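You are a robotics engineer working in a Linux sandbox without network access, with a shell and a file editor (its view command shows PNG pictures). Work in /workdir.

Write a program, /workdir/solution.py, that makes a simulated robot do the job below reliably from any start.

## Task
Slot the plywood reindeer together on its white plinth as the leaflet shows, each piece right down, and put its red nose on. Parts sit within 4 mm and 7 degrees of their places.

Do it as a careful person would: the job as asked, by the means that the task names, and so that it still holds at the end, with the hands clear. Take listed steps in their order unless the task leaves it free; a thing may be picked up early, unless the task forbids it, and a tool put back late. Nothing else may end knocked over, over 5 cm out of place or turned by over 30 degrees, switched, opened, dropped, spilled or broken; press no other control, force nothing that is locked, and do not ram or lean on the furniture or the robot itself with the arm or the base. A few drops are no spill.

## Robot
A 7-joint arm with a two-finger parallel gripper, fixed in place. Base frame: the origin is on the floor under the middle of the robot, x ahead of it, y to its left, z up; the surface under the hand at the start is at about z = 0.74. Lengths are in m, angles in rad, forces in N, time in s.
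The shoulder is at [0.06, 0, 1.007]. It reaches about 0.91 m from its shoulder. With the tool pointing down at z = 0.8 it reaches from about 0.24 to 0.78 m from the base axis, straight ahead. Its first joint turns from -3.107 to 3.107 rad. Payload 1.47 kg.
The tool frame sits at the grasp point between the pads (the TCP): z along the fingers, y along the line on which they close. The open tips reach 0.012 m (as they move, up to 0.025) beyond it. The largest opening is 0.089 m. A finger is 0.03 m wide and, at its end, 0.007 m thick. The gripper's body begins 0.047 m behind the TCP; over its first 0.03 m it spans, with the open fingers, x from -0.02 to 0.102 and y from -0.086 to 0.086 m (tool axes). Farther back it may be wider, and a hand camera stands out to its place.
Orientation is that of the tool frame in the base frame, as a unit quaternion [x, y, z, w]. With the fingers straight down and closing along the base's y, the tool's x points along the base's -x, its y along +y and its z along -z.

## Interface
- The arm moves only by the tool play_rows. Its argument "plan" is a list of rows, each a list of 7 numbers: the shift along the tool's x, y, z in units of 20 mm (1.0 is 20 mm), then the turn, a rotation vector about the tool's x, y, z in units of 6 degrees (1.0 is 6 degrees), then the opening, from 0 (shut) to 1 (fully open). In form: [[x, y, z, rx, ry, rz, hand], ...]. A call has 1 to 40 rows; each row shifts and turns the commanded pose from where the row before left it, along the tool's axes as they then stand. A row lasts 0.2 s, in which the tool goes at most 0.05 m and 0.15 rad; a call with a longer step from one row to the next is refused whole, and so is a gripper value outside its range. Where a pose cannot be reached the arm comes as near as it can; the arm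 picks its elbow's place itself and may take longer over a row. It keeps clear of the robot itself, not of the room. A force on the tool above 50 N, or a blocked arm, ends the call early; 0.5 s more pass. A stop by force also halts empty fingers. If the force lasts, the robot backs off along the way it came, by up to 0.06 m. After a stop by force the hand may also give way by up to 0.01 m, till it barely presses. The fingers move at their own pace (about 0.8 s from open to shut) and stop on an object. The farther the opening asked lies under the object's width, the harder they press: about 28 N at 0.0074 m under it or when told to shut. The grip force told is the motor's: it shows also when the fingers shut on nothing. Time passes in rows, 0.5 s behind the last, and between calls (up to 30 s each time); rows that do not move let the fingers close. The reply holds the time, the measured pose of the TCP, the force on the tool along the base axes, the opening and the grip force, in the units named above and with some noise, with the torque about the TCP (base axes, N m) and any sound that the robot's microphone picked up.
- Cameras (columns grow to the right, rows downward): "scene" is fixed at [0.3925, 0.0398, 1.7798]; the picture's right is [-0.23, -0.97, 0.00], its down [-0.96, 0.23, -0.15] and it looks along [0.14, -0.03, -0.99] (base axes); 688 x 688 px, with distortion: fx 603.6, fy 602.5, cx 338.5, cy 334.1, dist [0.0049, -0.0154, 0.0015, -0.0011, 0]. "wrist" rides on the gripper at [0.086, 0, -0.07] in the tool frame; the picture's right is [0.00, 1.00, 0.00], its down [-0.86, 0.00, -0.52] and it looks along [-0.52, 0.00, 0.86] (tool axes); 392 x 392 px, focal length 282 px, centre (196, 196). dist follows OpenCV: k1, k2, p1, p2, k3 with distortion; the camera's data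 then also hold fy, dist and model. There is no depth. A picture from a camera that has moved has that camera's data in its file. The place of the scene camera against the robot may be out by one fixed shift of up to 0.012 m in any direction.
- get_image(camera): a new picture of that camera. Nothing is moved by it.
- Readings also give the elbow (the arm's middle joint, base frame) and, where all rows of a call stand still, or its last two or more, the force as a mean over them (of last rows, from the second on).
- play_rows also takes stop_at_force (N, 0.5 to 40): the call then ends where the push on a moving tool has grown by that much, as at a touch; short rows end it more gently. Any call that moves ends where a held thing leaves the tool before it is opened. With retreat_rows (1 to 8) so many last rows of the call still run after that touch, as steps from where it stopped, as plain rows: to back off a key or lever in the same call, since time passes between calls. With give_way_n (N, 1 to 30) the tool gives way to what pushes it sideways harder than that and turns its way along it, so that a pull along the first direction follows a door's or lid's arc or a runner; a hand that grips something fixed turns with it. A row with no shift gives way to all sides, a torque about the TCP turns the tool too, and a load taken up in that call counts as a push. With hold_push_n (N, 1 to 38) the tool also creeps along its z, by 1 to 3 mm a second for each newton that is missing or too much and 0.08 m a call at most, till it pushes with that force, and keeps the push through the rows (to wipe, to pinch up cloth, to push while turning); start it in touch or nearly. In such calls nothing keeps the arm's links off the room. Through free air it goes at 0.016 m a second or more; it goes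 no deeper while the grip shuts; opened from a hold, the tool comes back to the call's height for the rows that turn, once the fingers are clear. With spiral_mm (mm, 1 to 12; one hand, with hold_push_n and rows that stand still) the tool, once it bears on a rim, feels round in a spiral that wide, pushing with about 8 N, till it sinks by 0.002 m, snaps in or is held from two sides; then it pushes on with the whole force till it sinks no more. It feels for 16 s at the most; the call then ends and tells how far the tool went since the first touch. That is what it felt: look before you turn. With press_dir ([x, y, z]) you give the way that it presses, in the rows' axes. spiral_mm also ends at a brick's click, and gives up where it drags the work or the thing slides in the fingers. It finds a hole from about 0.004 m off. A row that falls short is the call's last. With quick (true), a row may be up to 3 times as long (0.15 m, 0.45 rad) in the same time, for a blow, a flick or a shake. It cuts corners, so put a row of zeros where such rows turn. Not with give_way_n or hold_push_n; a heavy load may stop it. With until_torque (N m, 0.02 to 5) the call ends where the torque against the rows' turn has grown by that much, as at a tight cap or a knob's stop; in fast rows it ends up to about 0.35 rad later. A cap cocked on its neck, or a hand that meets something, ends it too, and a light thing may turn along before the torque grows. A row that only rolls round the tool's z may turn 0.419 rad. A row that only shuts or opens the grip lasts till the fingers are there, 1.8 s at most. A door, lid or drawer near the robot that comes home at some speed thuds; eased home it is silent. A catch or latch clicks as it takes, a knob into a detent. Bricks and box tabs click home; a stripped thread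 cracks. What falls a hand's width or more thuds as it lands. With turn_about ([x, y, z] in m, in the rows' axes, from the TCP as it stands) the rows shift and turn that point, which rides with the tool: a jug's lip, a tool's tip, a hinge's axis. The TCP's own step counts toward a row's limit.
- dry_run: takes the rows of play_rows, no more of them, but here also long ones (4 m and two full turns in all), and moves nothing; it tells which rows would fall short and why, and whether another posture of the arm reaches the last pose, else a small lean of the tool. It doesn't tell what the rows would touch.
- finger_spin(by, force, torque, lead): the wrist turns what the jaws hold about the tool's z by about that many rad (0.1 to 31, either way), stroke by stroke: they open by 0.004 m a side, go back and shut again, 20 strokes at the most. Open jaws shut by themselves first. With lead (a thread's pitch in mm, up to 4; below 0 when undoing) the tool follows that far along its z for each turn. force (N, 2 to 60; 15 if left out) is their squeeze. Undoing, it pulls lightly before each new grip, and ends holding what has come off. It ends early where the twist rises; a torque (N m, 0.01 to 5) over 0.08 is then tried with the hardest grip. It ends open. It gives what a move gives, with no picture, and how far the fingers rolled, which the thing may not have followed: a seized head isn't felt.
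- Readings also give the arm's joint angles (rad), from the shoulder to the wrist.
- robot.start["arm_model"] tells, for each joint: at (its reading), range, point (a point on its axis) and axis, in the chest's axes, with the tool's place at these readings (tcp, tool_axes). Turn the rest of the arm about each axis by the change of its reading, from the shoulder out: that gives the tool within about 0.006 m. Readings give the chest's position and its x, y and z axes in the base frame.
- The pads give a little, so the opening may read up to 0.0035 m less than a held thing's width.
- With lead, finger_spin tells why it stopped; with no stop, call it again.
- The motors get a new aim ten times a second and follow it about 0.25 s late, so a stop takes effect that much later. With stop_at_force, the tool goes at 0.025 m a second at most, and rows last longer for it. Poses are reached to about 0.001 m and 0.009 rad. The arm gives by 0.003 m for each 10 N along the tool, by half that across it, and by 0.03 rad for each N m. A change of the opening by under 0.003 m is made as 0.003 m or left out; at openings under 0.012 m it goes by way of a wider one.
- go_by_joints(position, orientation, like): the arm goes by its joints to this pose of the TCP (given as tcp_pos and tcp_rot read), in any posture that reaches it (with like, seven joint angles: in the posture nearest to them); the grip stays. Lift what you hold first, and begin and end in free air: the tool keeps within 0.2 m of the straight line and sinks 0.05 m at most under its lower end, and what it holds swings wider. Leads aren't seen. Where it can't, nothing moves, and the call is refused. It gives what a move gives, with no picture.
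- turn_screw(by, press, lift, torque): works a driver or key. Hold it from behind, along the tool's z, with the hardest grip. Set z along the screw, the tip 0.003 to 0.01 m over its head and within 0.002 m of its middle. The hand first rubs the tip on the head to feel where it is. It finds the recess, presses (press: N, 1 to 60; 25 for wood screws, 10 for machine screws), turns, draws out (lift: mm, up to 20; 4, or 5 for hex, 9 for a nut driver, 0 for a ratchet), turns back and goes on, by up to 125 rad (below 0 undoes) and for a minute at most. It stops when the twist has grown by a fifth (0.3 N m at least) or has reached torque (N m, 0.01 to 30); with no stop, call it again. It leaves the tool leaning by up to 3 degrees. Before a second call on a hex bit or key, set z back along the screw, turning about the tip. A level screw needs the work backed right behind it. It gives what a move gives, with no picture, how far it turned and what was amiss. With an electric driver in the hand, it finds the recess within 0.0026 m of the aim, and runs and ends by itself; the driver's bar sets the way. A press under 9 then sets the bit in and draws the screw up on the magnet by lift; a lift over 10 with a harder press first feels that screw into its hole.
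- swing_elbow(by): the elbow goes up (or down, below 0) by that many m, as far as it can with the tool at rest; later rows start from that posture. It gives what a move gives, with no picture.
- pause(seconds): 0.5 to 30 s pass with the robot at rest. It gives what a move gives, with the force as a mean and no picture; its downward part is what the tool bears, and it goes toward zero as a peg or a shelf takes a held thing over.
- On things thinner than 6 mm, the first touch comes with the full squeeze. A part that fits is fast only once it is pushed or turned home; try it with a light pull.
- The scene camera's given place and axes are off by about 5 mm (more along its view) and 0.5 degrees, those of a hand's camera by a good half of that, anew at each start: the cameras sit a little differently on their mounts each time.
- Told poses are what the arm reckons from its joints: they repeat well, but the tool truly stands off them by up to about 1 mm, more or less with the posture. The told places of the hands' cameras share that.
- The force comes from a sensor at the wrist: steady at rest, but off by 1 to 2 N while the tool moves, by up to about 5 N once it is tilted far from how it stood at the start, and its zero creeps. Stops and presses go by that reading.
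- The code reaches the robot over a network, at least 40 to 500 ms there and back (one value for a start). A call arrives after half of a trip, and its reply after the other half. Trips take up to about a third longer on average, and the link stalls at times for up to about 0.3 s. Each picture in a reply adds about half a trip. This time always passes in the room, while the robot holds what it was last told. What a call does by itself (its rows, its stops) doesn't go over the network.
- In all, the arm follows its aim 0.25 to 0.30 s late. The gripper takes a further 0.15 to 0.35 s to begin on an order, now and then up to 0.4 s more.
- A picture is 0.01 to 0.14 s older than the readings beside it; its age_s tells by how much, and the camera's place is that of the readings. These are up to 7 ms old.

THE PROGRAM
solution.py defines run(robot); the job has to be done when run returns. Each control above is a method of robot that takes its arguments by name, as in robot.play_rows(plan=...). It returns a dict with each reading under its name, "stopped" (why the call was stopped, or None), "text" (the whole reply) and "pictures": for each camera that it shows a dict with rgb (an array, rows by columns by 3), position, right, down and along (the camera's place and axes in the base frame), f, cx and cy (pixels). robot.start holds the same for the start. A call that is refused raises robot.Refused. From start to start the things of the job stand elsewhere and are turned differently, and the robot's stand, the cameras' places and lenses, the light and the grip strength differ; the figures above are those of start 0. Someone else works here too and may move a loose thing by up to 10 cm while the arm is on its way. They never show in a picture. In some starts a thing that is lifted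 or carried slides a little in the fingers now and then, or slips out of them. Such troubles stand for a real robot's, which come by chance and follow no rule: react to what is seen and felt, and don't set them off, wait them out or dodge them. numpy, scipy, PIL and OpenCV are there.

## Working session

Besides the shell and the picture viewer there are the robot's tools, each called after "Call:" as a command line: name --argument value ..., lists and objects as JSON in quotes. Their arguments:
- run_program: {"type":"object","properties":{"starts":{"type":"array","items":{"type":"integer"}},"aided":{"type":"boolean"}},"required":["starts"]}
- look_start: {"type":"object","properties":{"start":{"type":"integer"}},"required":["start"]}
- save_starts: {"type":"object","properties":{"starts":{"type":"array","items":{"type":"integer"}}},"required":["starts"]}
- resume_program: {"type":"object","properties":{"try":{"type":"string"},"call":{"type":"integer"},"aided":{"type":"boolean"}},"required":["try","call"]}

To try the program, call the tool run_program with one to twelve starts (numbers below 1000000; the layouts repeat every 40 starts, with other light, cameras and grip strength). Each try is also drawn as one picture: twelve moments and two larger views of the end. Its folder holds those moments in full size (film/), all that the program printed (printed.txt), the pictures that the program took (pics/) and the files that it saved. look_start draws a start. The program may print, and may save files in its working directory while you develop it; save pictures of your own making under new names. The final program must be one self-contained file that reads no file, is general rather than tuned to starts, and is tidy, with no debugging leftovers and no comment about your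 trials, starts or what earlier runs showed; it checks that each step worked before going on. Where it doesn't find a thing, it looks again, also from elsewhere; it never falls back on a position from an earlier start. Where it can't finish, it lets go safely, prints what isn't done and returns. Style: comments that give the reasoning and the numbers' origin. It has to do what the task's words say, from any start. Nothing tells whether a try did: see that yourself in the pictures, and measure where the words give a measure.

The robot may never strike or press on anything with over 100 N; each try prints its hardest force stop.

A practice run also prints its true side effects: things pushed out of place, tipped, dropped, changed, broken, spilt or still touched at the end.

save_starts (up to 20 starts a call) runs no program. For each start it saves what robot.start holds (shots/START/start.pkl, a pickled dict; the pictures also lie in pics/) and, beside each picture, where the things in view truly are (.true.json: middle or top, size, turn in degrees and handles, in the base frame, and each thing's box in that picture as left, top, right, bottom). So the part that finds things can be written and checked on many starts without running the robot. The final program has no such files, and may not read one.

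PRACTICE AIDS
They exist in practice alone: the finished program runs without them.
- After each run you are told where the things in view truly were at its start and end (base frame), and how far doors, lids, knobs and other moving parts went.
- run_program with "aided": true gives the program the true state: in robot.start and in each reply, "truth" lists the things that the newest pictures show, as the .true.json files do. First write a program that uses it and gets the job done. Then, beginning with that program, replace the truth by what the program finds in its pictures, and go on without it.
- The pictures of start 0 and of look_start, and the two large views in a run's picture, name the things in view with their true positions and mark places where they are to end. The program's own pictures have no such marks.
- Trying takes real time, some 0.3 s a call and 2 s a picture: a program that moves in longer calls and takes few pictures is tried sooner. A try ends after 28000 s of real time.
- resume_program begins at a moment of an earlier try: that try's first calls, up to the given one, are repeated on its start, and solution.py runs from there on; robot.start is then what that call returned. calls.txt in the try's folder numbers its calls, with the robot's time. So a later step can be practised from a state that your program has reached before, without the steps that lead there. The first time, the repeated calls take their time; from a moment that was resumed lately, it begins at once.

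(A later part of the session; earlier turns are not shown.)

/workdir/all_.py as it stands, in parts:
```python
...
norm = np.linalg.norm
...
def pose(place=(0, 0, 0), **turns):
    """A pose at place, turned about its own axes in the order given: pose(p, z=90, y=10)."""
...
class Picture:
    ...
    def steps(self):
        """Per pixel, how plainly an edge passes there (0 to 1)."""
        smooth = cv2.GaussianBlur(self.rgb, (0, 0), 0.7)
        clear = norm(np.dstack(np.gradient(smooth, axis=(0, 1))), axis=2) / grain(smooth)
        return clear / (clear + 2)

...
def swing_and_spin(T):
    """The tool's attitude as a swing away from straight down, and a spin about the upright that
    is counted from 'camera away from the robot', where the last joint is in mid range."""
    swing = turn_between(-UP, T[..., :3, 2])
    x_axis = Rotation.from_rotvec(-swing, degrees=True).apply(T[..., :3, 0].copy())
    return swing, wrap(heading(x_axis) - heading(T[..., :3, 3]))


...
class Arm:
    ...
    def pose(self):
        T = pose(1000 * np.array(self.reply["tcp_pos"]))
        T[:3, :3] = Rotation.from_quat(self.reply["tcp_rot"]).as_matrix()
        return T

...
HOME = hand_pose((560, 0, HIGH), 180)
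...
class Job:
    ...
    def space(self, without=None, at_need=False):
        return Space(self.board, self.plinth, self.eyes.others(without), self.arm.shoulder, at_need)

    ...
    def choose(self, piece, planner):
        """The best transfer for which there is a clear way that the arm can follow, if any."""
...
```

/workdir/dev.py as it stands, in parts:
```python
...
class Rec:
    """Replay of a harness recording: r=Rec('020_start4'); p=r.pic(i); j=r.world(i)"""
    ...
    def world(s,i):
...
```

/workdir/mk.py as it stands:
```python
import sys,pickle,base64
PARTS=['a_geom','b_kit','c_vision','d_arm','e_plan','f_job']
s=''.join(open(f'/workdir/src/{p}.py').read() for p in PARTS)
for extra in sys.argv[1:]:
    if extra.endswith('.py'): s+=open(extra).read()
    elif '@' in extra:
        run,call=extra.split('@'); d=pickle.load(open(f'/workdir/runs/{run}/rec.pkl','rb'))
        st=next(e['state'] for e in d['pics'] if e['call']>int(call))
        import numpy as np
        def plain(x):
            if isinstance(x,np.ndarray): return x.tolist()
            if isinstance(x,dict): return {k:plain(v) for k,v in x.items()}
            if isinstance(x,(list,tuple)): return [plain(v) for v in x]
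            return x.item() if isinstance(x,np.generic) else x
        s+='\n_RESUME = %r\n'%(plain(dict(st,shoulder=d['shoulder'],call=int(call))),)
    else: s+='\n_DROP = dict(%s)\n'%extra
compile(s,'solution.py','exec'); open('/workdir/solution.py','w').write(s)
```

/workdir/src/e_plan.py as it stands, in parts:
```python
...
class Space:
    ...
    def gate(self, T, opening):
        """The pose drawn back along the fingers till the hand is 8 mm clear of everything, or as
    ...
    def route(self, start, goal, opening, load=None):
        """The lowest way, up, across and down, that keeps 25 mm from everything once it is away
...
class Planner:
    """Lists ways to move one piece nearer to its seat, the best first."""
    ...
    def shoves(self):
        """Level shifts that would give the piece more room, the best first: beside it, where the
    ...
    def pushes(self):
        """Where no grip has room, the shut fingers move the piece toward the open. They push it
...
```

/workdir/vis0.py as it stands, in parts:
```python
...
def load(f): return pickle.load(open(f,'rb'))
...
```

```bash
cd /workdir && for i in $(seq 57); do pgrep -f t55.py >/dev/null || break; sleep 10; done; tail -4 t55.out; python3 mk.py && python3 lint.py; awk 'length>100' solution.py; cp -r src src_bak8; diff solution_final1.py solution.py
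```

```text
    0 STUCK1 [ 9.18 23.97 10.59] 140
    2 STUCK0 [23.78 23.24 10.67] -146
    28 STUCK0 [26.99 19.51 10.68] -65
    38 STUCK0 [81.56 12.49 10.95] 26
missing attr Piece middle 418
655c655,656
<         """The pixels that look down on this table; the wall and the next table are cream too."""
---
>         """The pixels that look down on this table; the walls and the next table are cream too.
>         Its top reaches from 440 mm before the board's middle to 300 mm behind it."""
661c662,663
<         return (abs(camera[0, 3] + length * x) < TABLE_END) & (camera[1, 3] + length * y < 300)
---
>         x, y = camera[0, 3] + length * x, camera[1, 3] + length * y
>         return (abs(x) < TABLE_END) & (y > -440) & (y < 300)
737,739c739,743
<             middles = self.dice.choice(places, count, p=chance / chance.sum())
<             spins = twisted(np.c_[middles, self.dice.uniform(0, 360, (count, 1)) * UP])
<             poses = spins @ twisted(np.c_[0 * tilts, tilts]) @ pose(-piece.middle)
---
>             spots = self.dice.choice(places, count, p=chance / chance.sum())
>             spins = twisted(np.c_[spots, self.dice.uniform(0, 360, (count, 1)) * UP])
>             # Any point of the piece may be at the spot; its middle may even lie in a gap.
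>             points = twisted(np.c_[-self.dice.choice(piece.patches[0], count), 0 * tilts])
>             poses = spins @ twisted(np.c_[0 * tilts, tilts]) @ points
902,904c906,908
<         # After 45 mm even the deepest grip would have lost it.
<         turns = spaced(-20, 20, 1) * piece.flat
<         fall, blend, turn = lattice(spaced(0, 45, 0.5), (0, 0.5, 1), turns).T
---
>         # After 45 mm even the deepest grip would have lost a plate, and after 10 mm the nose.
>         most, turns = (45, spaced(-20, 20, 1)) if piece.flat else (10, [0])
>         fall, blend, turn = lattice(spaced(0, most, 0.5), (0, 0.5, 1), turns).T
1103,1106c1107,1110
<     def feel_for_hole(self):
<         """Presses down lightly and feels round in a spiral, 4 mm wide."""
<         down = (-self.pose[2, :3]).tolist()
<         self.play(self.rows([self.pose] * 3), hold_push_n=6, spiral_mm=4, press_dir=down)
---
>     def press_down(self, path, **feeling):
>         """Presses down lightly, first at rest and then all along the path."""
>         rows, down = self.rows([self.pose] * 3 + path), (-self.pose[2, :3]).tolist()
>         self.play(rows, hold_push_n=6, press_dir=down, **feeling)
1486c1490,1492
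<         if self.piece.flat or angle_between(here[:3, 2], UP) < 10:
---
>         # Caught up on the reindeer, it may lean by more than the pictures show.
>         low = self.space.heights(self.piece.place[None])[0] < 3 * NOSE.radius
>         if self.piece.flat or (low and angle_between(here[:3, 2], UP) < 10):
1564c1570,1571
<         """Level shifts that would give the piece more room overhead, the best first."""
---
>         """Level shifts that would give the piece more room, the best first: beside it, where the
>         open fingers need 25 mm, and overhead."""
1566,1567c1573,1576
<             return sum(self.space.gaps(skin[::5] + shift + height * UP, height).mean()
<                        for height in (15, 35, 70))
---
>             points = skin[::5] + shift
>             beside = np.minimum(walls.query(points, distance_upper_bound=25)[0], 25).mean()
>             return 2 * beside + sum(self.space.gaps(points + height * UP, height).mean()
>                                     for height in (15, 35, 70))
1569c1578,1579
<         skin = apply(self.piece.pose, self.piece.skin)
---
>         skin, cloud = apply(self.piece.pose, self.piece.skin), self.space.cloud
>         walls = cKDTree(cloud[cloud[:, 2] > skin[:, 2].min() + PLY / 2])
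1573a1584,1592
>     def shut_hands(self, spots):
>         """Poses of the shut hand with its lowest corner at any of the spots, the easiest first."""
>         hands = np.array([pose(spot) @ hand_pose((0, 0, 0), yaw, lean)
>                           @ pose((-15 * np.sign(lean), 0, -fingertip(0)))
>                           for spot in spots for yaw in range(0, 360, 30)
>                           for lean in (0, -30, 30, -45, -60)]).reshape(-1, 4, 4)
>         strains = self.space.strain(hands) if len(hands) else []
>         return hands[np.argsort(strains)[:np.isfinite(strains).sum()]]
> 
1575,1592c1594,1618
<         """Where no grip has room, the shut fingers push the piece toward the open, their lowest
<         corner 2 mm over the floor, or over a bar. Gives the tool's poses before and after."""
<         skin, hands = apply(self.piece.pose, self.piece.skin), []
<         heights = [height for height in (2, 11.5) if height < 0.7 * np.ptp(skin[:, 2])]
<         attitudes = lattice(heights, range(0, 360, 30), (0, -30, 30, -45, -60))
<         for height, yaw, lean in attitudes:
<             corner = np.array([15 * np.sign(lean), 0, fingertip(0)])
<             T = hand_pose(self.piece.place, yaw, lean) @ pose(-corner)
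<             hands.append(raised(T, skin[:, 2].min() + height - self.piece.place[2]))
<         costs = self.space.strain(np.array(hands)) + 20 * attitudes[:, 0]
<         for shift, index in product(self.shoves(), np.argsort(costs)[:np.isfinite(costs).sum()]):
<             start, back = hands[index], pose(-3 * unit(shift))
<             while any_inside(apply(inv(start), skin), *hand_limits(0, 2, STANDOFF)):
<                 start = back @ start
<             end = pose(shift) @ inv(back) @ start
<             path = start, end, *between(start, end, 8)
<             if all(self.space.clear(T, 0, 0.8, STANDOFF) for T in path):
<                 yield start, end
---
>         """Where no grip has room, the shut fingers move the piece toward the open. They push it
>         from behind, 2 mm over the floor or over a bar; or else they drag it by its top face, which
>         they grip better than the floor does. Gives the tool's poses before and after, and whether
>         it drags."""
>         def clear(T):
>             return self.space.clear(T, 0, 0.8, STANDOFF)
> 
>         def behind(hand, shift):
>             while any_inside(apply(inv(hand), skin), *hand_limits(0, 2, STANDOFF)):
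>                 hand = pose(-3 * unit(shift)) @ hand
>             return hand
> 
>         piece, (points, areas) = self.piece, self.piece.patches
>         skin = apply(piece.pose, piece.skin)
>         foot = np.r_[piece.place[:2], skin[:, 2].min()]
>         beside = [hand for height in (2, 11.5) if height < 0.7 * np.ptp(skin[:, 2])
>                   for hand in self.shut_hands([foot + height * UP])]
>         face = points[unit(areas)[:, 1] * piece.pose[2, 1] * piece.flat > 0.95]
>         on_top = list(filter(clear, self.shut_hands(apply(piece.pose, face[::3]))))
>         for shift, (hands, drags) in product(self.shoves(), ((beside, False), (on_top, True))):
>             for hand in hands:
>                 start = hand if drags else behind(hand, shift)
>                 end = pose(shift + 3 * unit(shift)) @ start
>                 if all(map(clear, (start, end, *between(start, end, 8)))):
>                     yield start, end, drags
1842c1868
<         """Right down (1.5 mm), and well within the 4 mm and 7 degrees that the task allows."""
---
>         """Within the 4 mm and 7 degrees that the task allows, less twice the measuring error."""
1846c1872
<         return ((norm(shift, axis=1) < 3) & (shift[:, 2] < 1.5) & (turn < 5)).any()
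---
>         return ((norm(shift, axis=1) < 3) & (turn < 5)).any()
1872c1898,1912
<         self.eyes.fit([piece], [picture], [play, 0.5, play, *turn], about=pose((0, 0, 15)))
---
>         return self.eyes.fit([piece], [picture], [play, 0.5, play, *turn], about=pose((0, 0, 15)))
> 
>     def has_slid(self, piece):
>         """Whether the held piece no longer looks as it should, or some point of it has slid by over
>         8 mm. Farther than that, a slide is not measured well enough to find a slot."""
>         before = apply(piece.pose, piece.skin)
>         agreement = self.fit_in_hand(piece, self.track(piece))
>         return agreement < GONE or norm(apply(piece.pose, piece.skin) - before, axis=1).max() > 8
> 
>     def nose_has_slid(self, picture):
>         """As the nose slides down it turns, by about 10 degrees a millimetre. It can also ride up
>         between the pads; where it should be, a quarter of the pixels or more are plainly red."""
>         there = self.eyes.covered(picture, [self.nose]) > 0
>         fall = norm((self.nose.pose - self.first_hold[1])[:3, 3])
>         return fall > 1.5 or self.eyes.share(picture, "red")[there].mean() < 0.1
1894a1935,1943
>     def reach_in(self, goal):
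>         """Goes gently to goal. A touch close to it is from what lies under the fingertips; they
>         come just off that."""
>         arm = self.arm
>         if arm.straight(goal, 5, touch=1.5 * TOUCH):
>             if norm(arm.pose[:3, 3] - goal[:3, 3]) > 3:
>                 raise Setback("the fingers met something on their way in")
>             arm.straight(raised(arm.pose, 1))
> 
1907,1911c1956
<         if arm.straight(goal, 5, touch=1.5 * TOUCH):
<             # Close to the goal, it is the table under the fingertips: they come just off it.
<             if norm(arm.pose[:3, 3] - goal[:3, 3]) > 3:
<                 raise Setback("the fingers met something on their way in")
<             arm.straight(raised(arm.pose, 1))
---
>         self.reach_in(goal)
1929c1974
<         """Gently pushes a piece that cannot be gripped where it lies."""
---
>         """Gently pushes or drags a piece that cannot be gripped where it lies."""
1932c1977
<         for start, end in islice(planner.pushes(), 10):
---
>         for start, end, drags in islice(planner.pushes(), 10):
1935,1937c1980,1984
<                 if arm.straight(start, 5, touch=1.5 * TOUCH):
<                     raise Setback("the fingers met something on their way in")
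<                 arm.straight(end, 3, touch=2 * TOUCH)
---
>                 self.reach_in(start)
>                 if drags:
>                     arm.press_down([*between(arm.pose, end, 4), end, end])
>                 else:
>                     arm.straight(end, 3, touch=2 * TOUCH)
1941a1989,2001
>     def move(self, piece, transfer, lift):
>         """Takes the piece to the transfer's target. But one that stood upright and slides far as it
>         is lifted is let down again where it stood, to be taken anew; twice at most for one hold."""
>         place, grip = piece.pose, transfer.grip
>         may_return = grip.width == PLY and place[2, 2] > 0.99 and self.lifts.count(grip.hold) < 2
>         if not self.take(piece, grip, lift):
>             return
>         if self.has_slid(piece) and may_return:
>             self.arm.straight(pose(-lift) @ self.arm.pose, 3, touch=TOUCH)
>             self.release(piece, place)
>         else:
>             self.deliver(piece, transfer)
> 
1943d2002
<         self.track(piece)
1961c2020,2023
<             if self.measure_reindeer([self.track(piece)]) < GONE:
---
>             picture = self.track(piece)
>             if not piece.flat and self.nose_has_slid(picture):
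>                 raise Setback("the nose has slid in the fingers")
>             if self.measure_reindeer([picture]) < GONE:
1970c2032
<                 arm.feel_for_hole()
---
>                 arm.press_down([], spiral_mm=4)
1985a2048,2049
>         if not piece.flat:  # it may be caught behind the pads, with the fingers shut
>             self.arm.grip(2 * NOSE.radius + GAP)
1996c2060
<         """Sets a held piece down on the bare table, to be taken anew."""
---
>         """Sets a held piece down on the bare table, upright if that can be, to be taken anew."""
1999,2000c2063,2066
<         grip, planner = Grip(inv(piece.pose), self.arm.width), Planner(piece, self.space(piece))
<         for transfer in islice(planner.ways_to_set_down([grip], HOME @ piece.pose), 8):
---
>         grips, planner = [Grip(inv(piece.pose), self.arm.width)], Planner(piece, self.space(piece))
>         stands = [transfer for transfer in planner.ways_to_rest(grips, planner.resting(pose()))
>                   if transfer.short == 0]
>         for transfer in (*stands[:3], *planner.ways_to_set_down(grips, HOME @ piece.pose)):
2009c2075
<         if piece and (isinstance(setback, Slipped) or self.arm.width < PLY / 2):
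---
>         if piece and (isinstance(setback, Slipped) or (piece.flat and self.arm.width < PLY / 2)):
2027a2094,2096
>         bearers = [other.parent for other in self.seated]
>         if piece in bearers or (piece.kind == "legs" and self.body in self.seated):
>             raise Setback(f"cannot move the {piece.name} from under the other pieces")
2042,2043c2111,2112
<         elif self.take(piece, transfer.grip, planner.lift):
<             self.deliver(piece, transfer)
---
>         else:
>             self.move(piece, transfer, planner.lift)
```

```bash
cd /workdir && cp t55_043_start26.pkl t55_keep.pkl && cat > t57.py <<'EOF'
from dev import *
from multiprocessing import Pool
r=Rec('043_start26'); res=pickle.load(open('t55_keep.pkl','rb'))
def stage(name):
    return next(i for i,e in enumerate(r.pics) if e['state']['things'][name][1])-1
def one(o):
    j=r.world(stage(o[0])); p=j.by[o[0]]; p.pose=o[2]; j.arm.__class__.pose=HOME; steps=[]
    for n in range(5):
        for need in (False,True):
            pl=Planner(p,j.space(p,need))
            if (n or 0) and j.choose(p,pl): return o[0],o[3],'ok',steps
        push=next((x for x in islice(pl.pushes(),10) if j.route(j.space().gate(x[0],0))),None)
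        if push is None: return o[0],o[3],'STUCK',steps,len(pl.shoves())
        d=(push[1]-push[0])[:3,3]*[1,1,0]; p.pose=pose(d)@p.pose; steps.append((d.round(),round(norm(swing_and_spin(push[0])[0])),push[2]))
    return o[0],o[3],'ENDLESS',steps
if __name__=='__main__':
    with Pool(2) as P:
        for x in P.imap(one,[o for o in res if o[3] is not None and o[0]!='body']): print(x,flush=True)
EOF
sed -i 's/for lean in (0, -30, 30, -45, -60)\]/for lean in (0, -30, 30, -45, -60, -70)]/' src/e_plan.py; OMP_NUM_THREADS=1 timeout 570 python3 t57.py
```

```text
('saddle', array([148.81,  33.04, -20.8 ]), 'STUCK', [], 34)
('antlers', array([58.58, 40.  ,  4.9 ]), 'STUCK', [(array([  7., -17.,   0.]), 60, True)], 0)
('antlers', array([16.15,  0.99,  4.59]), 'STUCK', [], 0)
('nose', array([ 9.18, 23.97, 10.59]), 'STUCK', [(array([ 44., -18.,   0.]), 70, False)], 45)
('nose', array([23.78, 23.24, 10.67]), 'STUCK', [], 65)
('nose', array([26.99, 19.51, 10.68]), 'STUCK', [], 89)
('nose', array([81.56, 12.49, 10.95]), 'ok', [(array([ 24., -58.,   0.]), 70, False)])
```

```bash
cd /workdir && sed -i 's/for lean in (0, -30, 30, -45, -60, -70)\]/for lean in (0, -30, 30, -45, -60)]/' src/e_plan.py && diff -r src src_bak8; python3 mk.py && python3 lint.py; awk 'length>100' solution.py; grep -c harness solution.py; tail -22 solution.py; cp solution.py solution_final2.py
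```

```text
missing attr Piece middle 418
0
                self.put_aside(self.held)
        with suppress(Setback):
            self.rise()
            self.arm.unfold(PARKED)


def run(robot):
    job = Job(robot)
    for _ in range(STEPS):
        try:
            if job.step():
                break
        except Setback as setback:
            print(f"Setback: {setback}")
            job.back_off(setback)
            if job.setbacks == PATIENCE:
                break
    job.finish()
    if job.missing:
        print("Not done. Not in place:", ", ".join(piece.name for piece in job.missing))
    else:
        print("The reindeer is finished.")
```

Call:
run_program --starts '[202,205,209,210,213,216,217,219,224,231,233,236]'

```text
start 202: the program ran to its end; ended at 504 s after 260 calls; force stops 0; side effects: none; picture: runs/047_start202/film.png
truly, at the start (base frame, m): pair of reindeer legs middle [0.567, 0.285, 0.8], turned -90.0 degrees; pair of reindeer legs middle [0.567, 0.225, 0.8], turned -90.0 degrees; reindeer body middle [0.697, 0.212, 0.812], turned -90.0 degrees; reindeer saddle middle [0.567, -0.295, 0.772], turned -90.0 degrees; reindeer ears middle [0.567, -0.36, 0.764], turned -90.0 degrees; reindeer antlers middle [0.567, -0.23, 0.794], turned -90.0 degrees; reindeer nose middle [0.687, -0.265, 0.766], turned -90.0 degrees
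truly, at the end (base frame, m): pair of reindeer legs middle [0.582, -0.085, 0.814], turned -90.0 degrees; pair of reindeer legs middle [0.582, 0.005, 0.814], turned -90.0 degrees; reindeer body middle [0.582, -0.062, 0.884], turned -90.0 degrees; reindeer saddle middle [0.582, -0.032, 0.865], turned -90.0 degrees; reindeer ears middle [0.582, -0.1, 0.94], turned -90.0 degrees; reindeer antlers middle [0.581, -0.123, 0.967], turned -90.0 degrees; reindeer plinth middle [0.582, -0.04, 0.762], turned -90.0 degrees; reindeer work board middle [0.637, -0.04, 0.752], turned -90.0 degrees
The reindeer is finished.

start 205: the program ran to its end; ended at 916 s after 466 calls; force stops 0; side effects: none; picture: runs/047_start205/film.png
truly, at the start (base frame, m): pair of reindeer legs middle [0.567, 0.385, 0.8], turned -90.0 degrees; pair of reindeer legs middle [0.567, 0.325, 0.8], turned -90.0 degrees; reindeer body middle [0.697, 0.312, 0.812], turned -90.0 degrees; reindeer saddle middle [0.567, -0.195, 0.772], turned -90.0 degrees; reindeer ears middle [0.567, -0.26, 0.764], turned -90.0 degrees; reindeer antlers middle [0.567, -0.13, 0.794], turned -90.0 degrees; reindeer nose middle [0.687, -0.165, 0.766], turned -90.0 degrees; reindeer plinth middle [0.582, 0.06, 0.762], turned -90.0 degrees; reindeer work board middle [0.637, 0.06, 0.752], turned -90.0 degrees
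truly, at the end (base frame, m): pair of reindeer legs middle [0.581, 0.103, 0.814], turned -90.0 degrees; pair of reindeer legs middle [0.581, 0.013, 0.814], turned -90.0 degrees; reindeer body middle [0.581, 0.036, 0.884], turned -90.0 degrees; reindeer saddle middle [0.581, 0.066, 0.865], turned -91.0 degrees; reindeer ears middle [0.581, -0.002, 0.94], turned -90.0 degrees; reindeer antlers middle [0.756, -0.025, 0.794], turned -89.0 degrees; reindeer nose middle [0.687, -0.166, 0.766], turned -90.0 degrees; reindeer plinth middle [0.581, 0.058, 0.762], turned -90.0 degrees; reindeer work board middle [0.637, 0.059, 0.752], turned -90.0 degrees
Setback: cannot find the antlers
Setback: cannot find the antlers
Setback: cannot find the antlers
Setback: cannot find the antlers
Setback: cannot find the antlers
Setback: cannot find the antlers
Setback: cannot find the antlers
Setback: cannot find the antlers
Not done. Not in place: antlers, nose

start 209: the program ran to its end; ended at 496 s after 260 calls; force stops 0; side effects: none; picture: runs/047_start209/film.png
truly, at the start (base frame, m): pair of reindeer legs middle [0.567, 0.285, 0.8], turned -90.0 degrees; pair of reindeer legs middle [0.567, 0.225, 0.8], turned -90.0 degrees; reindeer body middle [0.697, 0.212, 0.812], turned -90.0 degrees; reindeer saddle middle [0.567, -0.295, 0.772], turned -90.0 degrees; reindeer ears middle [0.567, -0.36, 0.764], turned -90.0 degrees; reindeer antlers middle [0.567, -0.23, 0.794], turned -90.0 degrees; reindeer nose middle [0.687, -0.265, 0.766], turned -90.0 degrees; reindeer plinth middle [0.582, -0.04, 0.762], turned -90.0 degrees; reindeer work board middle [0.637, -0.04, 0.752], turned -90.0 degrees
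truly, at the end (base frame, m): pair of reindeer legs middle [0.582, -0.085, 0.814], turned -90.0 degrees; pair of reindeer legs middle [0.582, 0.005, 0.814], turned -90.0 degrees; reindeer body middle [0.582, -0.063, 0.884], turned -90.0 degrees; reindeer saddle middle [0.582, -0.033, 0.865], turned -91.0 degrees; reindeer ears middle [0.582, -0.1, 0.94], turned -90.0 degrees; reindeer antlers middle [0.582, -0.125, 0.967], turned -90.0 degrees; reindeer nose middle [0.581, -0.164, 0.934], turned -150.0 degrees; reindeer plinth middle [0.582, -0.04, 0.762], turned -90.0 degrees; reindeer work board middle [0.637, -0.04, 0.752], turned -90.0 degrees
The reindeer is finished.

start 210: the program ran to its end; ended at 460 s after 261 calls; force stops 0; side effects: none; picture: runs/047_start210/film.png
truly, at the start (base frame, m): pair of reindeer legs middle [0.567, 0.335, 0.8], turned -90.0 degrees; pair of reindeer legs middle [0.567, 0.275, 0.8], turned -90.0 degrees; reindeer body middle [0.697, 0.262, 0.812], turned -90.0 degrees; reindeer saddle middle [0.567, -0.245, 0.772], turned -90.0 degrees; reindeer ears middle [0.567, -0.31, 0.764], turned -90.0 degrees; reindeer antlers middle [0.567, -0.18, 0.794], turned -90.0 degrees; reindeer nose middle [0.687, -0.215, 0.766], turned -90.0 degrees; reindeer plinth middle [0.582, 0.01, 0.762], turned -90.0 degrees
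truly, at the end (base frame, m): pair of reindeer legs middle [0.581, -0.034, 0.814], turned -90.0 degrees; pair of reindeer legs middle [0.581, 0.056, 0.814], turned -90.0 degrees; reindeer body middle [0.581, -0.012, 0.884], turned -90.0 degrees; reindeer saddle middle [0.581, 0.018, 0.865], turned -90.0 degrees; reindeer ears middle [0.581, -0.049, 0.94], turned -90.0 degrees; reindeer antlers middle [0.582, -0.074, 0.967], turned -89.0 degrees; reindeer plinth middle [0.581, 0.011, 0.762], turned -90.0 degrees; reindeer work board middle [0.637, 0.01, 0.752], turned -90.0 degrees
The reindeer is finished.

start 213: the program ran to its end; ended at 443 s after 260 calls; force stops 0; side effects: none; picture: runs/047_start213/film.png
truly, at the start (base frame, m): pair of reindeer legs middle [0.567, 0.335, 0.8], turned -90.0 degrees; pair of reindeer legs middle [0.567, 0.275, 0.8], turned -90.0 degrees; reindeer body middle [0.697, 0.262, 0.812], turned -90.0 degrees; reindeer saddle middle [0.567, -0.245, 0.772], turned -90.0 degrees; reindeer ears middle [0.567, -0.31, 0.764], turned -90.0 degrees; reindeer antlers middle [0.567, -0.18, 0.794], turned -90.0 degrees; reindeer nose middle [0.687, -0.215, 0.766], turned -90.0 degrees
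truly, at the end (base frame, m): reindeer body middle [0.582, -0.013, 0.884], turned -90.0 degrees; reindeer ears middle [0.582, -0.05, 0.94], turned -90.0 degrees; reindeer antlers middle [0.583, -0.074, 0.967], turned -90.0 degrees; reindeer nose middle [0.583, -0.113, 0.934], turned -157.0 degrees; reindeer plinth middle [0.582, 0.01, 0.762], turned -90.0 degrees; reindeer work board middle [0.637, 0.01, 0.752], turned -90.0 degrees
The reindeer is finished.

start 216: the program ran to its end; ended at 471 s after 260 calls; force stops 0; side effects: none; picture: runs/047_start216/film.png
truly, at the start (base frame, m): pair of reindeer legs middle [0.567, 0.235, 0.8], turned -90.0 degrees; pair of reindeer legs middle [0.567, 0.175, 0.8], turned -90.0 degrees; reindeer body middle [0.697, 0.162, 0.812], turned -90.0 degrees; reindeer saddle middle [0.567, -0.345, 0.772], turned -90.0 degrees; reindeer ears middle [0.567, -0.41, 0.764], turned -90.0 degrees; reindeer antlers middle [0.567, -0.28, 0.794], turned -90.0 degrees; reindeer nose middle [0.687, -0.315, 0.766], turned -90.0 degrees
truly, at the end (base frame, m): pair of reindeer legs middle [0.582, -0.045, 0.814], turned -90.0 degrees; pair of reindeer legs middle [0.582, -0.135, 0.814], turned -90.0 degrees; reindeer body middle [0.582, -0.113, 0.884], turned -90.0 degrees; reindeer saddle middle [0.582, -0.082, 0.865], turned -91.0 degrees; reindeer ears middle [0.582, -0.149, 0.94], turned -90.0 degrees; reindeer antlers middle [0.581, -0.174, 0.967], turned -90.0 degrees; reindeer nose middle [0.581, -0.212, 0.934], turned -156.0 degrees; reindeer plinth middle [0.582, -0.09, 0.762], turned -90.0 degrees
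The reindeer is finished.

start 217: the program ran to its end; ended at 442 s after 260 calls; force stops 0; side effects: none; picture: runs/047_start217/film.png
truly, at the start (base frame, m): pair of reindeer legs middle [0.567, 0.335, 0.8], turned -90.0 degrees; pair of reindeer legs middle [0.567, 0.275, 0.8], turned -90.0 degrees; reindeer body middle [0.697, 0.262, 0.812], turned -90.0 degrees; reindeer saddle middle [0.567, -0.245, 0.772], turned -90.0 degrees; reindeer ears middle [0.567, -0.31, 0.764], turned -90.0 degrees; reindeer antlers middle [0.567, -0.18, 0.794], turned -90.0 degrees; reindeer nose middle [0.687, -0.215, 0.766], turned -90.0 degrees; reindeer plinth middle [0.582, 0.01, 0.762], turned -90.0 degrees; reindeer work board middle [0.637, 0.01, 0.752], turned -90.0 degrees
truly, at the end (base frame, m): pair of reindeer legs middle [0.582, 0.055, 0.814], turned -90.0 degrees; pair of reindeer legs middle [0.582, -0.035, 0.814], turned -90.0 degrees; reindeer body middle [0.582, -0.013, 0.884], turned -90.0 degrees; reindeer saddle middle [0.582, 0.018, 0.865], turned -90.0 degrees; reindeer ears middle [0.582, -0.05, 0.94], turned -90.0 degrees; reindeer antlers middle [0.582, -0.074, 0.967], turned -91.0 degrees; reindeer nose middle [0.582, -0.113, 0.934], turned -158.0 degrees; reindeer plinth middle [0.581, 0.01, 0.762], turned -90.0 degrees; reindeer work board middle [0.637, 0.01, 0.752], turned -90.0 degrees
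The reindeer is finished.

start 219: the program ran to its end; ended at 458 s after 260 calls; force stops 0; side effects: none; picture: runs/047_start219/film.png
truly, at the start (base frame, m): pair of reindeer legs middle [0.567, 0.335, 0.8], turned -90.0 degrees; pair of reindeer legs middle [0.567, 0.275, 0.8], turned -90.0 degrees; reindeer body middle [0.697, 0.262, 0.812], turned -90.0 degrees; reindeer saddle middle [0.567, -0.245, 0.772], turned -90.0 degrees; reindeer ears middle [0.567, -0.31, 0.764], turned -90.0 degrees; reindeer antlers middle [0.567, -0.18, 0.794], turned -90.0 degrees; reindeer nose middle [0.687, -0.215, 0.766], turned -90.0 degrees; reindeer plinth middle [0.582, 0.01, 0.762], turned -90.0 degrees
truly, at the end (base frame, m): pair of reindeer legs middle [0.582, 0.055, 0.814], turned -90.0 degrees; pair of reindeer legs middle [0.582, -0.035, 0.814], turned -90.0 degrees; reindeer body middle [0.582, -0.013, 0.884], turned -90.0 degrees; reindeer saddle middle [0.581, 0.018, 0.865], turned -90.0 degrees; reindeer ears middle [0.582, -0.05, 0.94], turned -90.0 degrees; reindeer antlers middle [0.582, -0.074, 0.967], turned -90.0 degrees; reindeer nose middle [0.582, -0.112, 0.934], turned -147.0 degrees; reindeer plinth middle [0.582, 0.01, 0.762], turned -90.0 degrees; reindeer work board middle [0.637, 0.01, 0.752], turned -90.0 degrees
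The reindeer is finished.

start 224: the program ran to its end; ended at 578 s after 260 calls; force stops 0; side effects: none; picture: runs/047_start224/film.png
truly, at the start (base frame, m): pair of reindeer legs middle [0.567, 0.335, 0.8], turned -90.0 degrees; pair of reindeer legs middle [0.567, 0.275, 0.8], turned -90.0 degrees; reindeer body middle [0.697, 0.262, 0.812], turned -90.0 degrees; reindeer saddle middle [0.567, -0.245, 0.772], turned -90.0 degrees; reindeer ears middle [0.567, -0.31, 0.764], turned -90.0 degrees; reindeer antlers middle [0.567, -0.18, 0.794], turned -90.0 degrees; reindeer nose middle [0.687, -0.215, 0.766], turned -90.0 degrees; reindeer plinth middle [0.582, 0.01, 0.762], turned -90.0 degrees; reindeer work board middle [0.637, 0.01, 0.752], turned -90.0 degrees
truly, at the end (base frame, m): reindeer body middle [0.582, -0.014, 0.884], turned -90.0 degrees; reindeer ears middle [0.582, -0.051, 0.94], turned -89.0 degrees; reindeer antlers middle [0.582, -0.075, 0.967], turned -90.0 degrees; reindeer nose middle [0.582, -0.114, 0.934], turned -157.0 degrees; reindeer plinth middle [0.582, 0.009, 0.762], turned -90.0 degrees; reindeer work board middle [0.637, 0.01, 0.752], turned -90.0 degrees
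The reindeer is finished.

start 231: the program ran to its end; ended at 590 s after 281 calls; force stops 0; side effects: none; picture: runs/047_start231/film.png
truly, at the start (base frame, m): pair of reindeer legs middle [0.617, 0.335, 0.8], turned -90.0 degrees; pair of reindeer legs middle [0.617, 0.275, 0.8], turned -90.0 degrees; reindeer body middle [0.747, 0.262, 0.812], turned -90.0 degrees; reindeer saddle middle [0.617, -0.245, 0.772], turned -90.0 degrees; reindeer ears middle [0.617, -0.31, 0.764], turned -90.0 degrees; reindeer antlers middle [0.617, -0.18, 0.794], turned -90.0 degrees; reindeer nose middle [0.737, -0.215, 0.766], turned -90.0 degrees; reindeer plinth middle [0.632, 0.01, 0.762], turned -90.0 degrees; reindeer work board middle [0.687, 0.01, 0.752], turned -90.0 degrees
truly, at the end (base frame, m): pair of reindeer legs middle [0.632, -0.035, 0.814], turned -90.0 degrees; pair of reindeer legs middle [0.632, 0.055, 0.814], turned -90.0 degrees; reindeer body middle [0.632, -0.013, 0.884], turned -90.0 degrees; reindeer saddle middle [0.632, 0.018, 0.865], turned -89.0 degrees; reindeer ears middle [0.632, -0.05, 0.94], turned -90.0 degrees; reindeer antlers middle [0.632, -0.074, 0.967], turned -90.0 degrees; reindeer nose middle [0.632, -0.113, 0.934], turned 5.0 degrees; reindeer plinth middle [0.632, 0.01, 0.762], turned -90.0 degrees
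The reindeer is finished.

start 233: the program ran to its end; ended at 560 s after 260 calls; force stops 0; side effects: none; picture: runs/047_start233/film.png
truly, at the start (base frame, m): pair of reindeer legs middle [0.567, 0.335, 0.8], turned -90.0 degrees; pair of reindeer legs middle [0.567, 0.275, 0.8], turned -90.0 degrees; reindeer body middle [0.697, 0.262, 0.812], turned -90.0 degrees; reindeer saddle middle [0.567, -0.245, 0.772], turned -90.0 degrees; reindeer ears middle [0.567, -0.31, 0.764], turned -90.0 degrees; reindeer antlers middle [0.567, -0.18, 0.794], turned -90.0 degrees; reindeer nose middle [0.687, -0.215, 0.766], turned -90.0 degrees; reindeer plinth middle [0.582, 0.01, 0.762], turned -90.0 degrees; reindeer work board middle [0.637, 0.01, 0.752], turned -90.0 degrees
truly, at the end (base frame, m): pair of reindeer legs middle [0.582, -0.035, 0.814], turned -90.0 degrees; reindeer body middle [0.582, -0.013, 0.884], turned -90.0 degrees; reindeer ears middle [0.582, -0.05, 0.94], turned -90.0 degrees; reindeer antlers middle [0.582, -0.074, 0.967], turned -90.0 degrees; reindeer nose middle [0.583, -0.113, 0.934], turned -135.0 degrees; reindeer plinth middle [0.582, 0.01, 0.762], turned -90.0 degrees; reindeer work board middle [0.637, 0.01, 0.752], turned -90.0 degrees
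The reindeer is finished.

start 236: the program ran to its end; ended at 516 s after 260 calls; force stops 0; side effects: none; picture: runs/047_start236/film.png
truly, at the start (base frame, m): pair of reindeer legs middle [0.567, 0.335, 0.8], turned -90.0 degrees; pair of reindeer legs middle [0.567, 0.275, 0.8], turned -90.0 degrees; reindeer body middle [0.697, 0.262, 0.812], turned -90.0 degrees; reindeer saddle middle [0.567, -0.245, 0.772], turned -90.0 degrees; reindeer ears middle [0.567, -0.31, 0.764], turned -90.0 degrees; reindeer antlers middle [0.567, -0.18, 0.794], turned -90.0 degrees; reindeer nose middle [0.687, -0.215, 0.766], turned -90.0 degrees; reindeer plinth middle [0.582, 0.01, 0.762], turned -90.0 degrees; reindeer work board middle [0.637, 0.01, 0.752], turned -90.0 degrees
truly, at the end (base frame, m): pair of reindeer legs middle [0.582, 0.055, 0.814], turned -90.0 degrees; pair of reindeer legs middle [0.582, -0.035, 0.814], turned -90.0 degrees; reindeer body middle [0.582, -0.012, 0.884], turned -90.0 degrees; reindeer saddle middle [0.582, 0.019, 0.865], turned -90.0 degrees; reindeer ears middle [0.582, -0.049, 0.94], turned -89.0 degrees; reindeer antlers middle [0.582, -0.074, 0.967], turned -89.0 degrees; reindeer plinth middle [0.582, 0.01, 0.762], turned -90.0 degrees; reindeer work board middle [0.637, 0.01, 0.752], turned -90.0 degrees
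The reindeer is finished.
```

```bash
cd /workdir && ls runs/047_start205/pics | grep -c png; grep get_image runs/047_start205/calls.txt | sed -n '36,75p' | awk '{printf "%s ",$1}'; cat pc.py; ls runs/047_start205/pics | head -5
```

```text
121
147 150 153 158 162 164 168 176 179 182 185 190 194 196 200 208 211 214 217 222 226 228 235 238 241 244 247 250 253 256 259 262 267 271 273 278 286 289 292 295 import cv2,glob,sys,numpy as np
r=sys.argv[1]; cols=int(sys.argv[2]); sc=float(sys.argv[3])
fs=sorted(glob.glob(f'runs/{r}/pics/*_wrist.png'),key=lambda f:int(f.split('/')[-1].split('_')[0]))[1:]
cs=[int(l.split()[0]) for l in open(f'runs/{r}/calls.txt') if 'get_image' in l]
m=dict(zip(cs,fs)); ims=[]
for c in sys.argv[4:]:
    im=cv2.imread(m[int(c)]); im=(255*(im/255)**0.75).astype(np.uint8); im=cv2.resize(im,None,fx=sc,fy=sc,interpolation=cv2.INTER_CUBIC)[::-1,::-1].copy(); cv2.putText(im,'c'+c,(5,20),0,0.6,(0,255,255),2); ims.append(im)
while len(ims)%cols: ims.append(0*ims[0])
cv2.imwrite('m.png',np.vstack([np.hstack(ims[i:i+cols]) for i in range(0,len(ims),cols)]))
000_scene.json
000_scene.png
000_wrist.json
000_wrist.png
008_wrist.json
```

View /workdir/runs/047_start205/film.png

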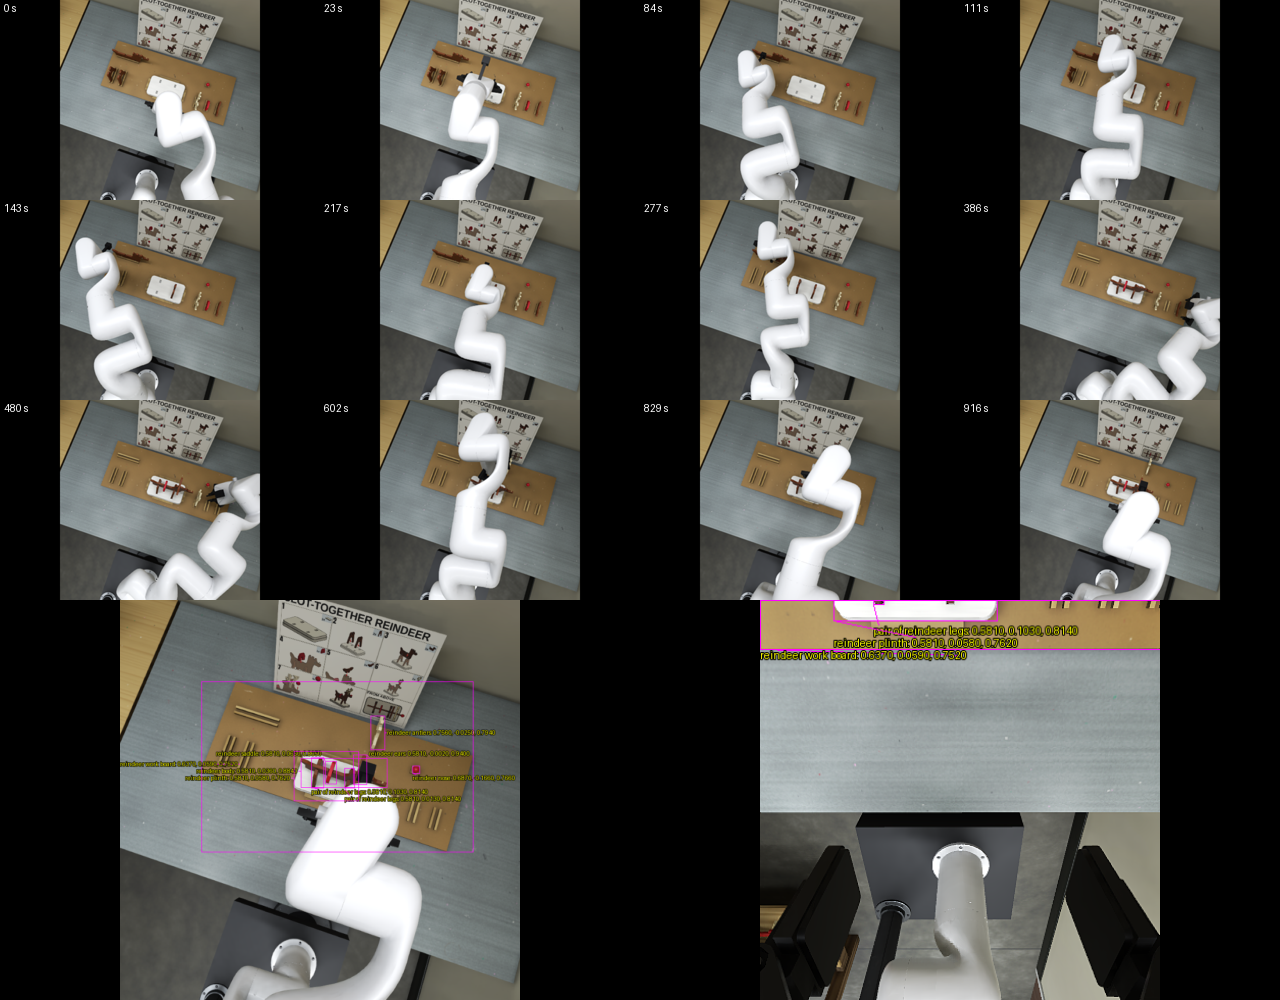

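```bash
cd /workdir && sed -n '186,240p' runs/047_start205/calls.txt | tr '\n' ';'; python3 pc.py 047_start205 5 1 185 190 194 196 200 208 211 214 217 222 226 228 235 238 241
```

```text
186 393.5 s dry_run;187 395.6 s play_rows;188 395.9 s dry_run;189 399.2 s play_rows;190 399.5 s get_image;191 401.1 s play_rows;192 404.2 s play_rows;193 405.9 s play_rows;194 406.2 s get_image;195 408.6 s play_rows;196 408.9 s get_image;197 409.5 s dry_run;198 415.2 s play_rows;199 417.8 s play_rows;200 418.1 s get_image;201 420.0 s play_rows;202 423.2 s play_rows;203 424.6 s play_rows;204 426.7 s play_rows;205 427.3 s dry_run;206 430.7 s play_rows;207 432.6 s play_rows;208 432.9 s get_image;209 433.4 s dry_run;210 438.6 s play_rows;211 438.9 s get_image;212 439.9 s dry_run;213 444.4 s play_rows;214 444.7 s get_image;215 445.2 s dry_run;216 451.4 s play_rows;217 451.7 s get_image;218 452.5 s dry_run;219 454.8 s play_rows;220 455.1 s dry_run;221 458.4 s play_rows;222 458.7 s get_image;223 460.3 s play_rows;224 465.4 s play_rows;225 467.0 s play_rows;226 467.3 s get_image;227 469.7 s play_rows;228 470.0 s get_image;229 471.6 s play_rows;230 473.1 s play_rows;231 475.5 s play_rows;232 476.1 s dry_run;233 479.8 s play_rows;234 481.6 s play_rows;235 481.9 s get_image;236 482.3 s dry_run;237 487.2 s play_rows;238 487.5 s get_image;239 490.4 s dry_run;240 493.2 s play_rows;
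```

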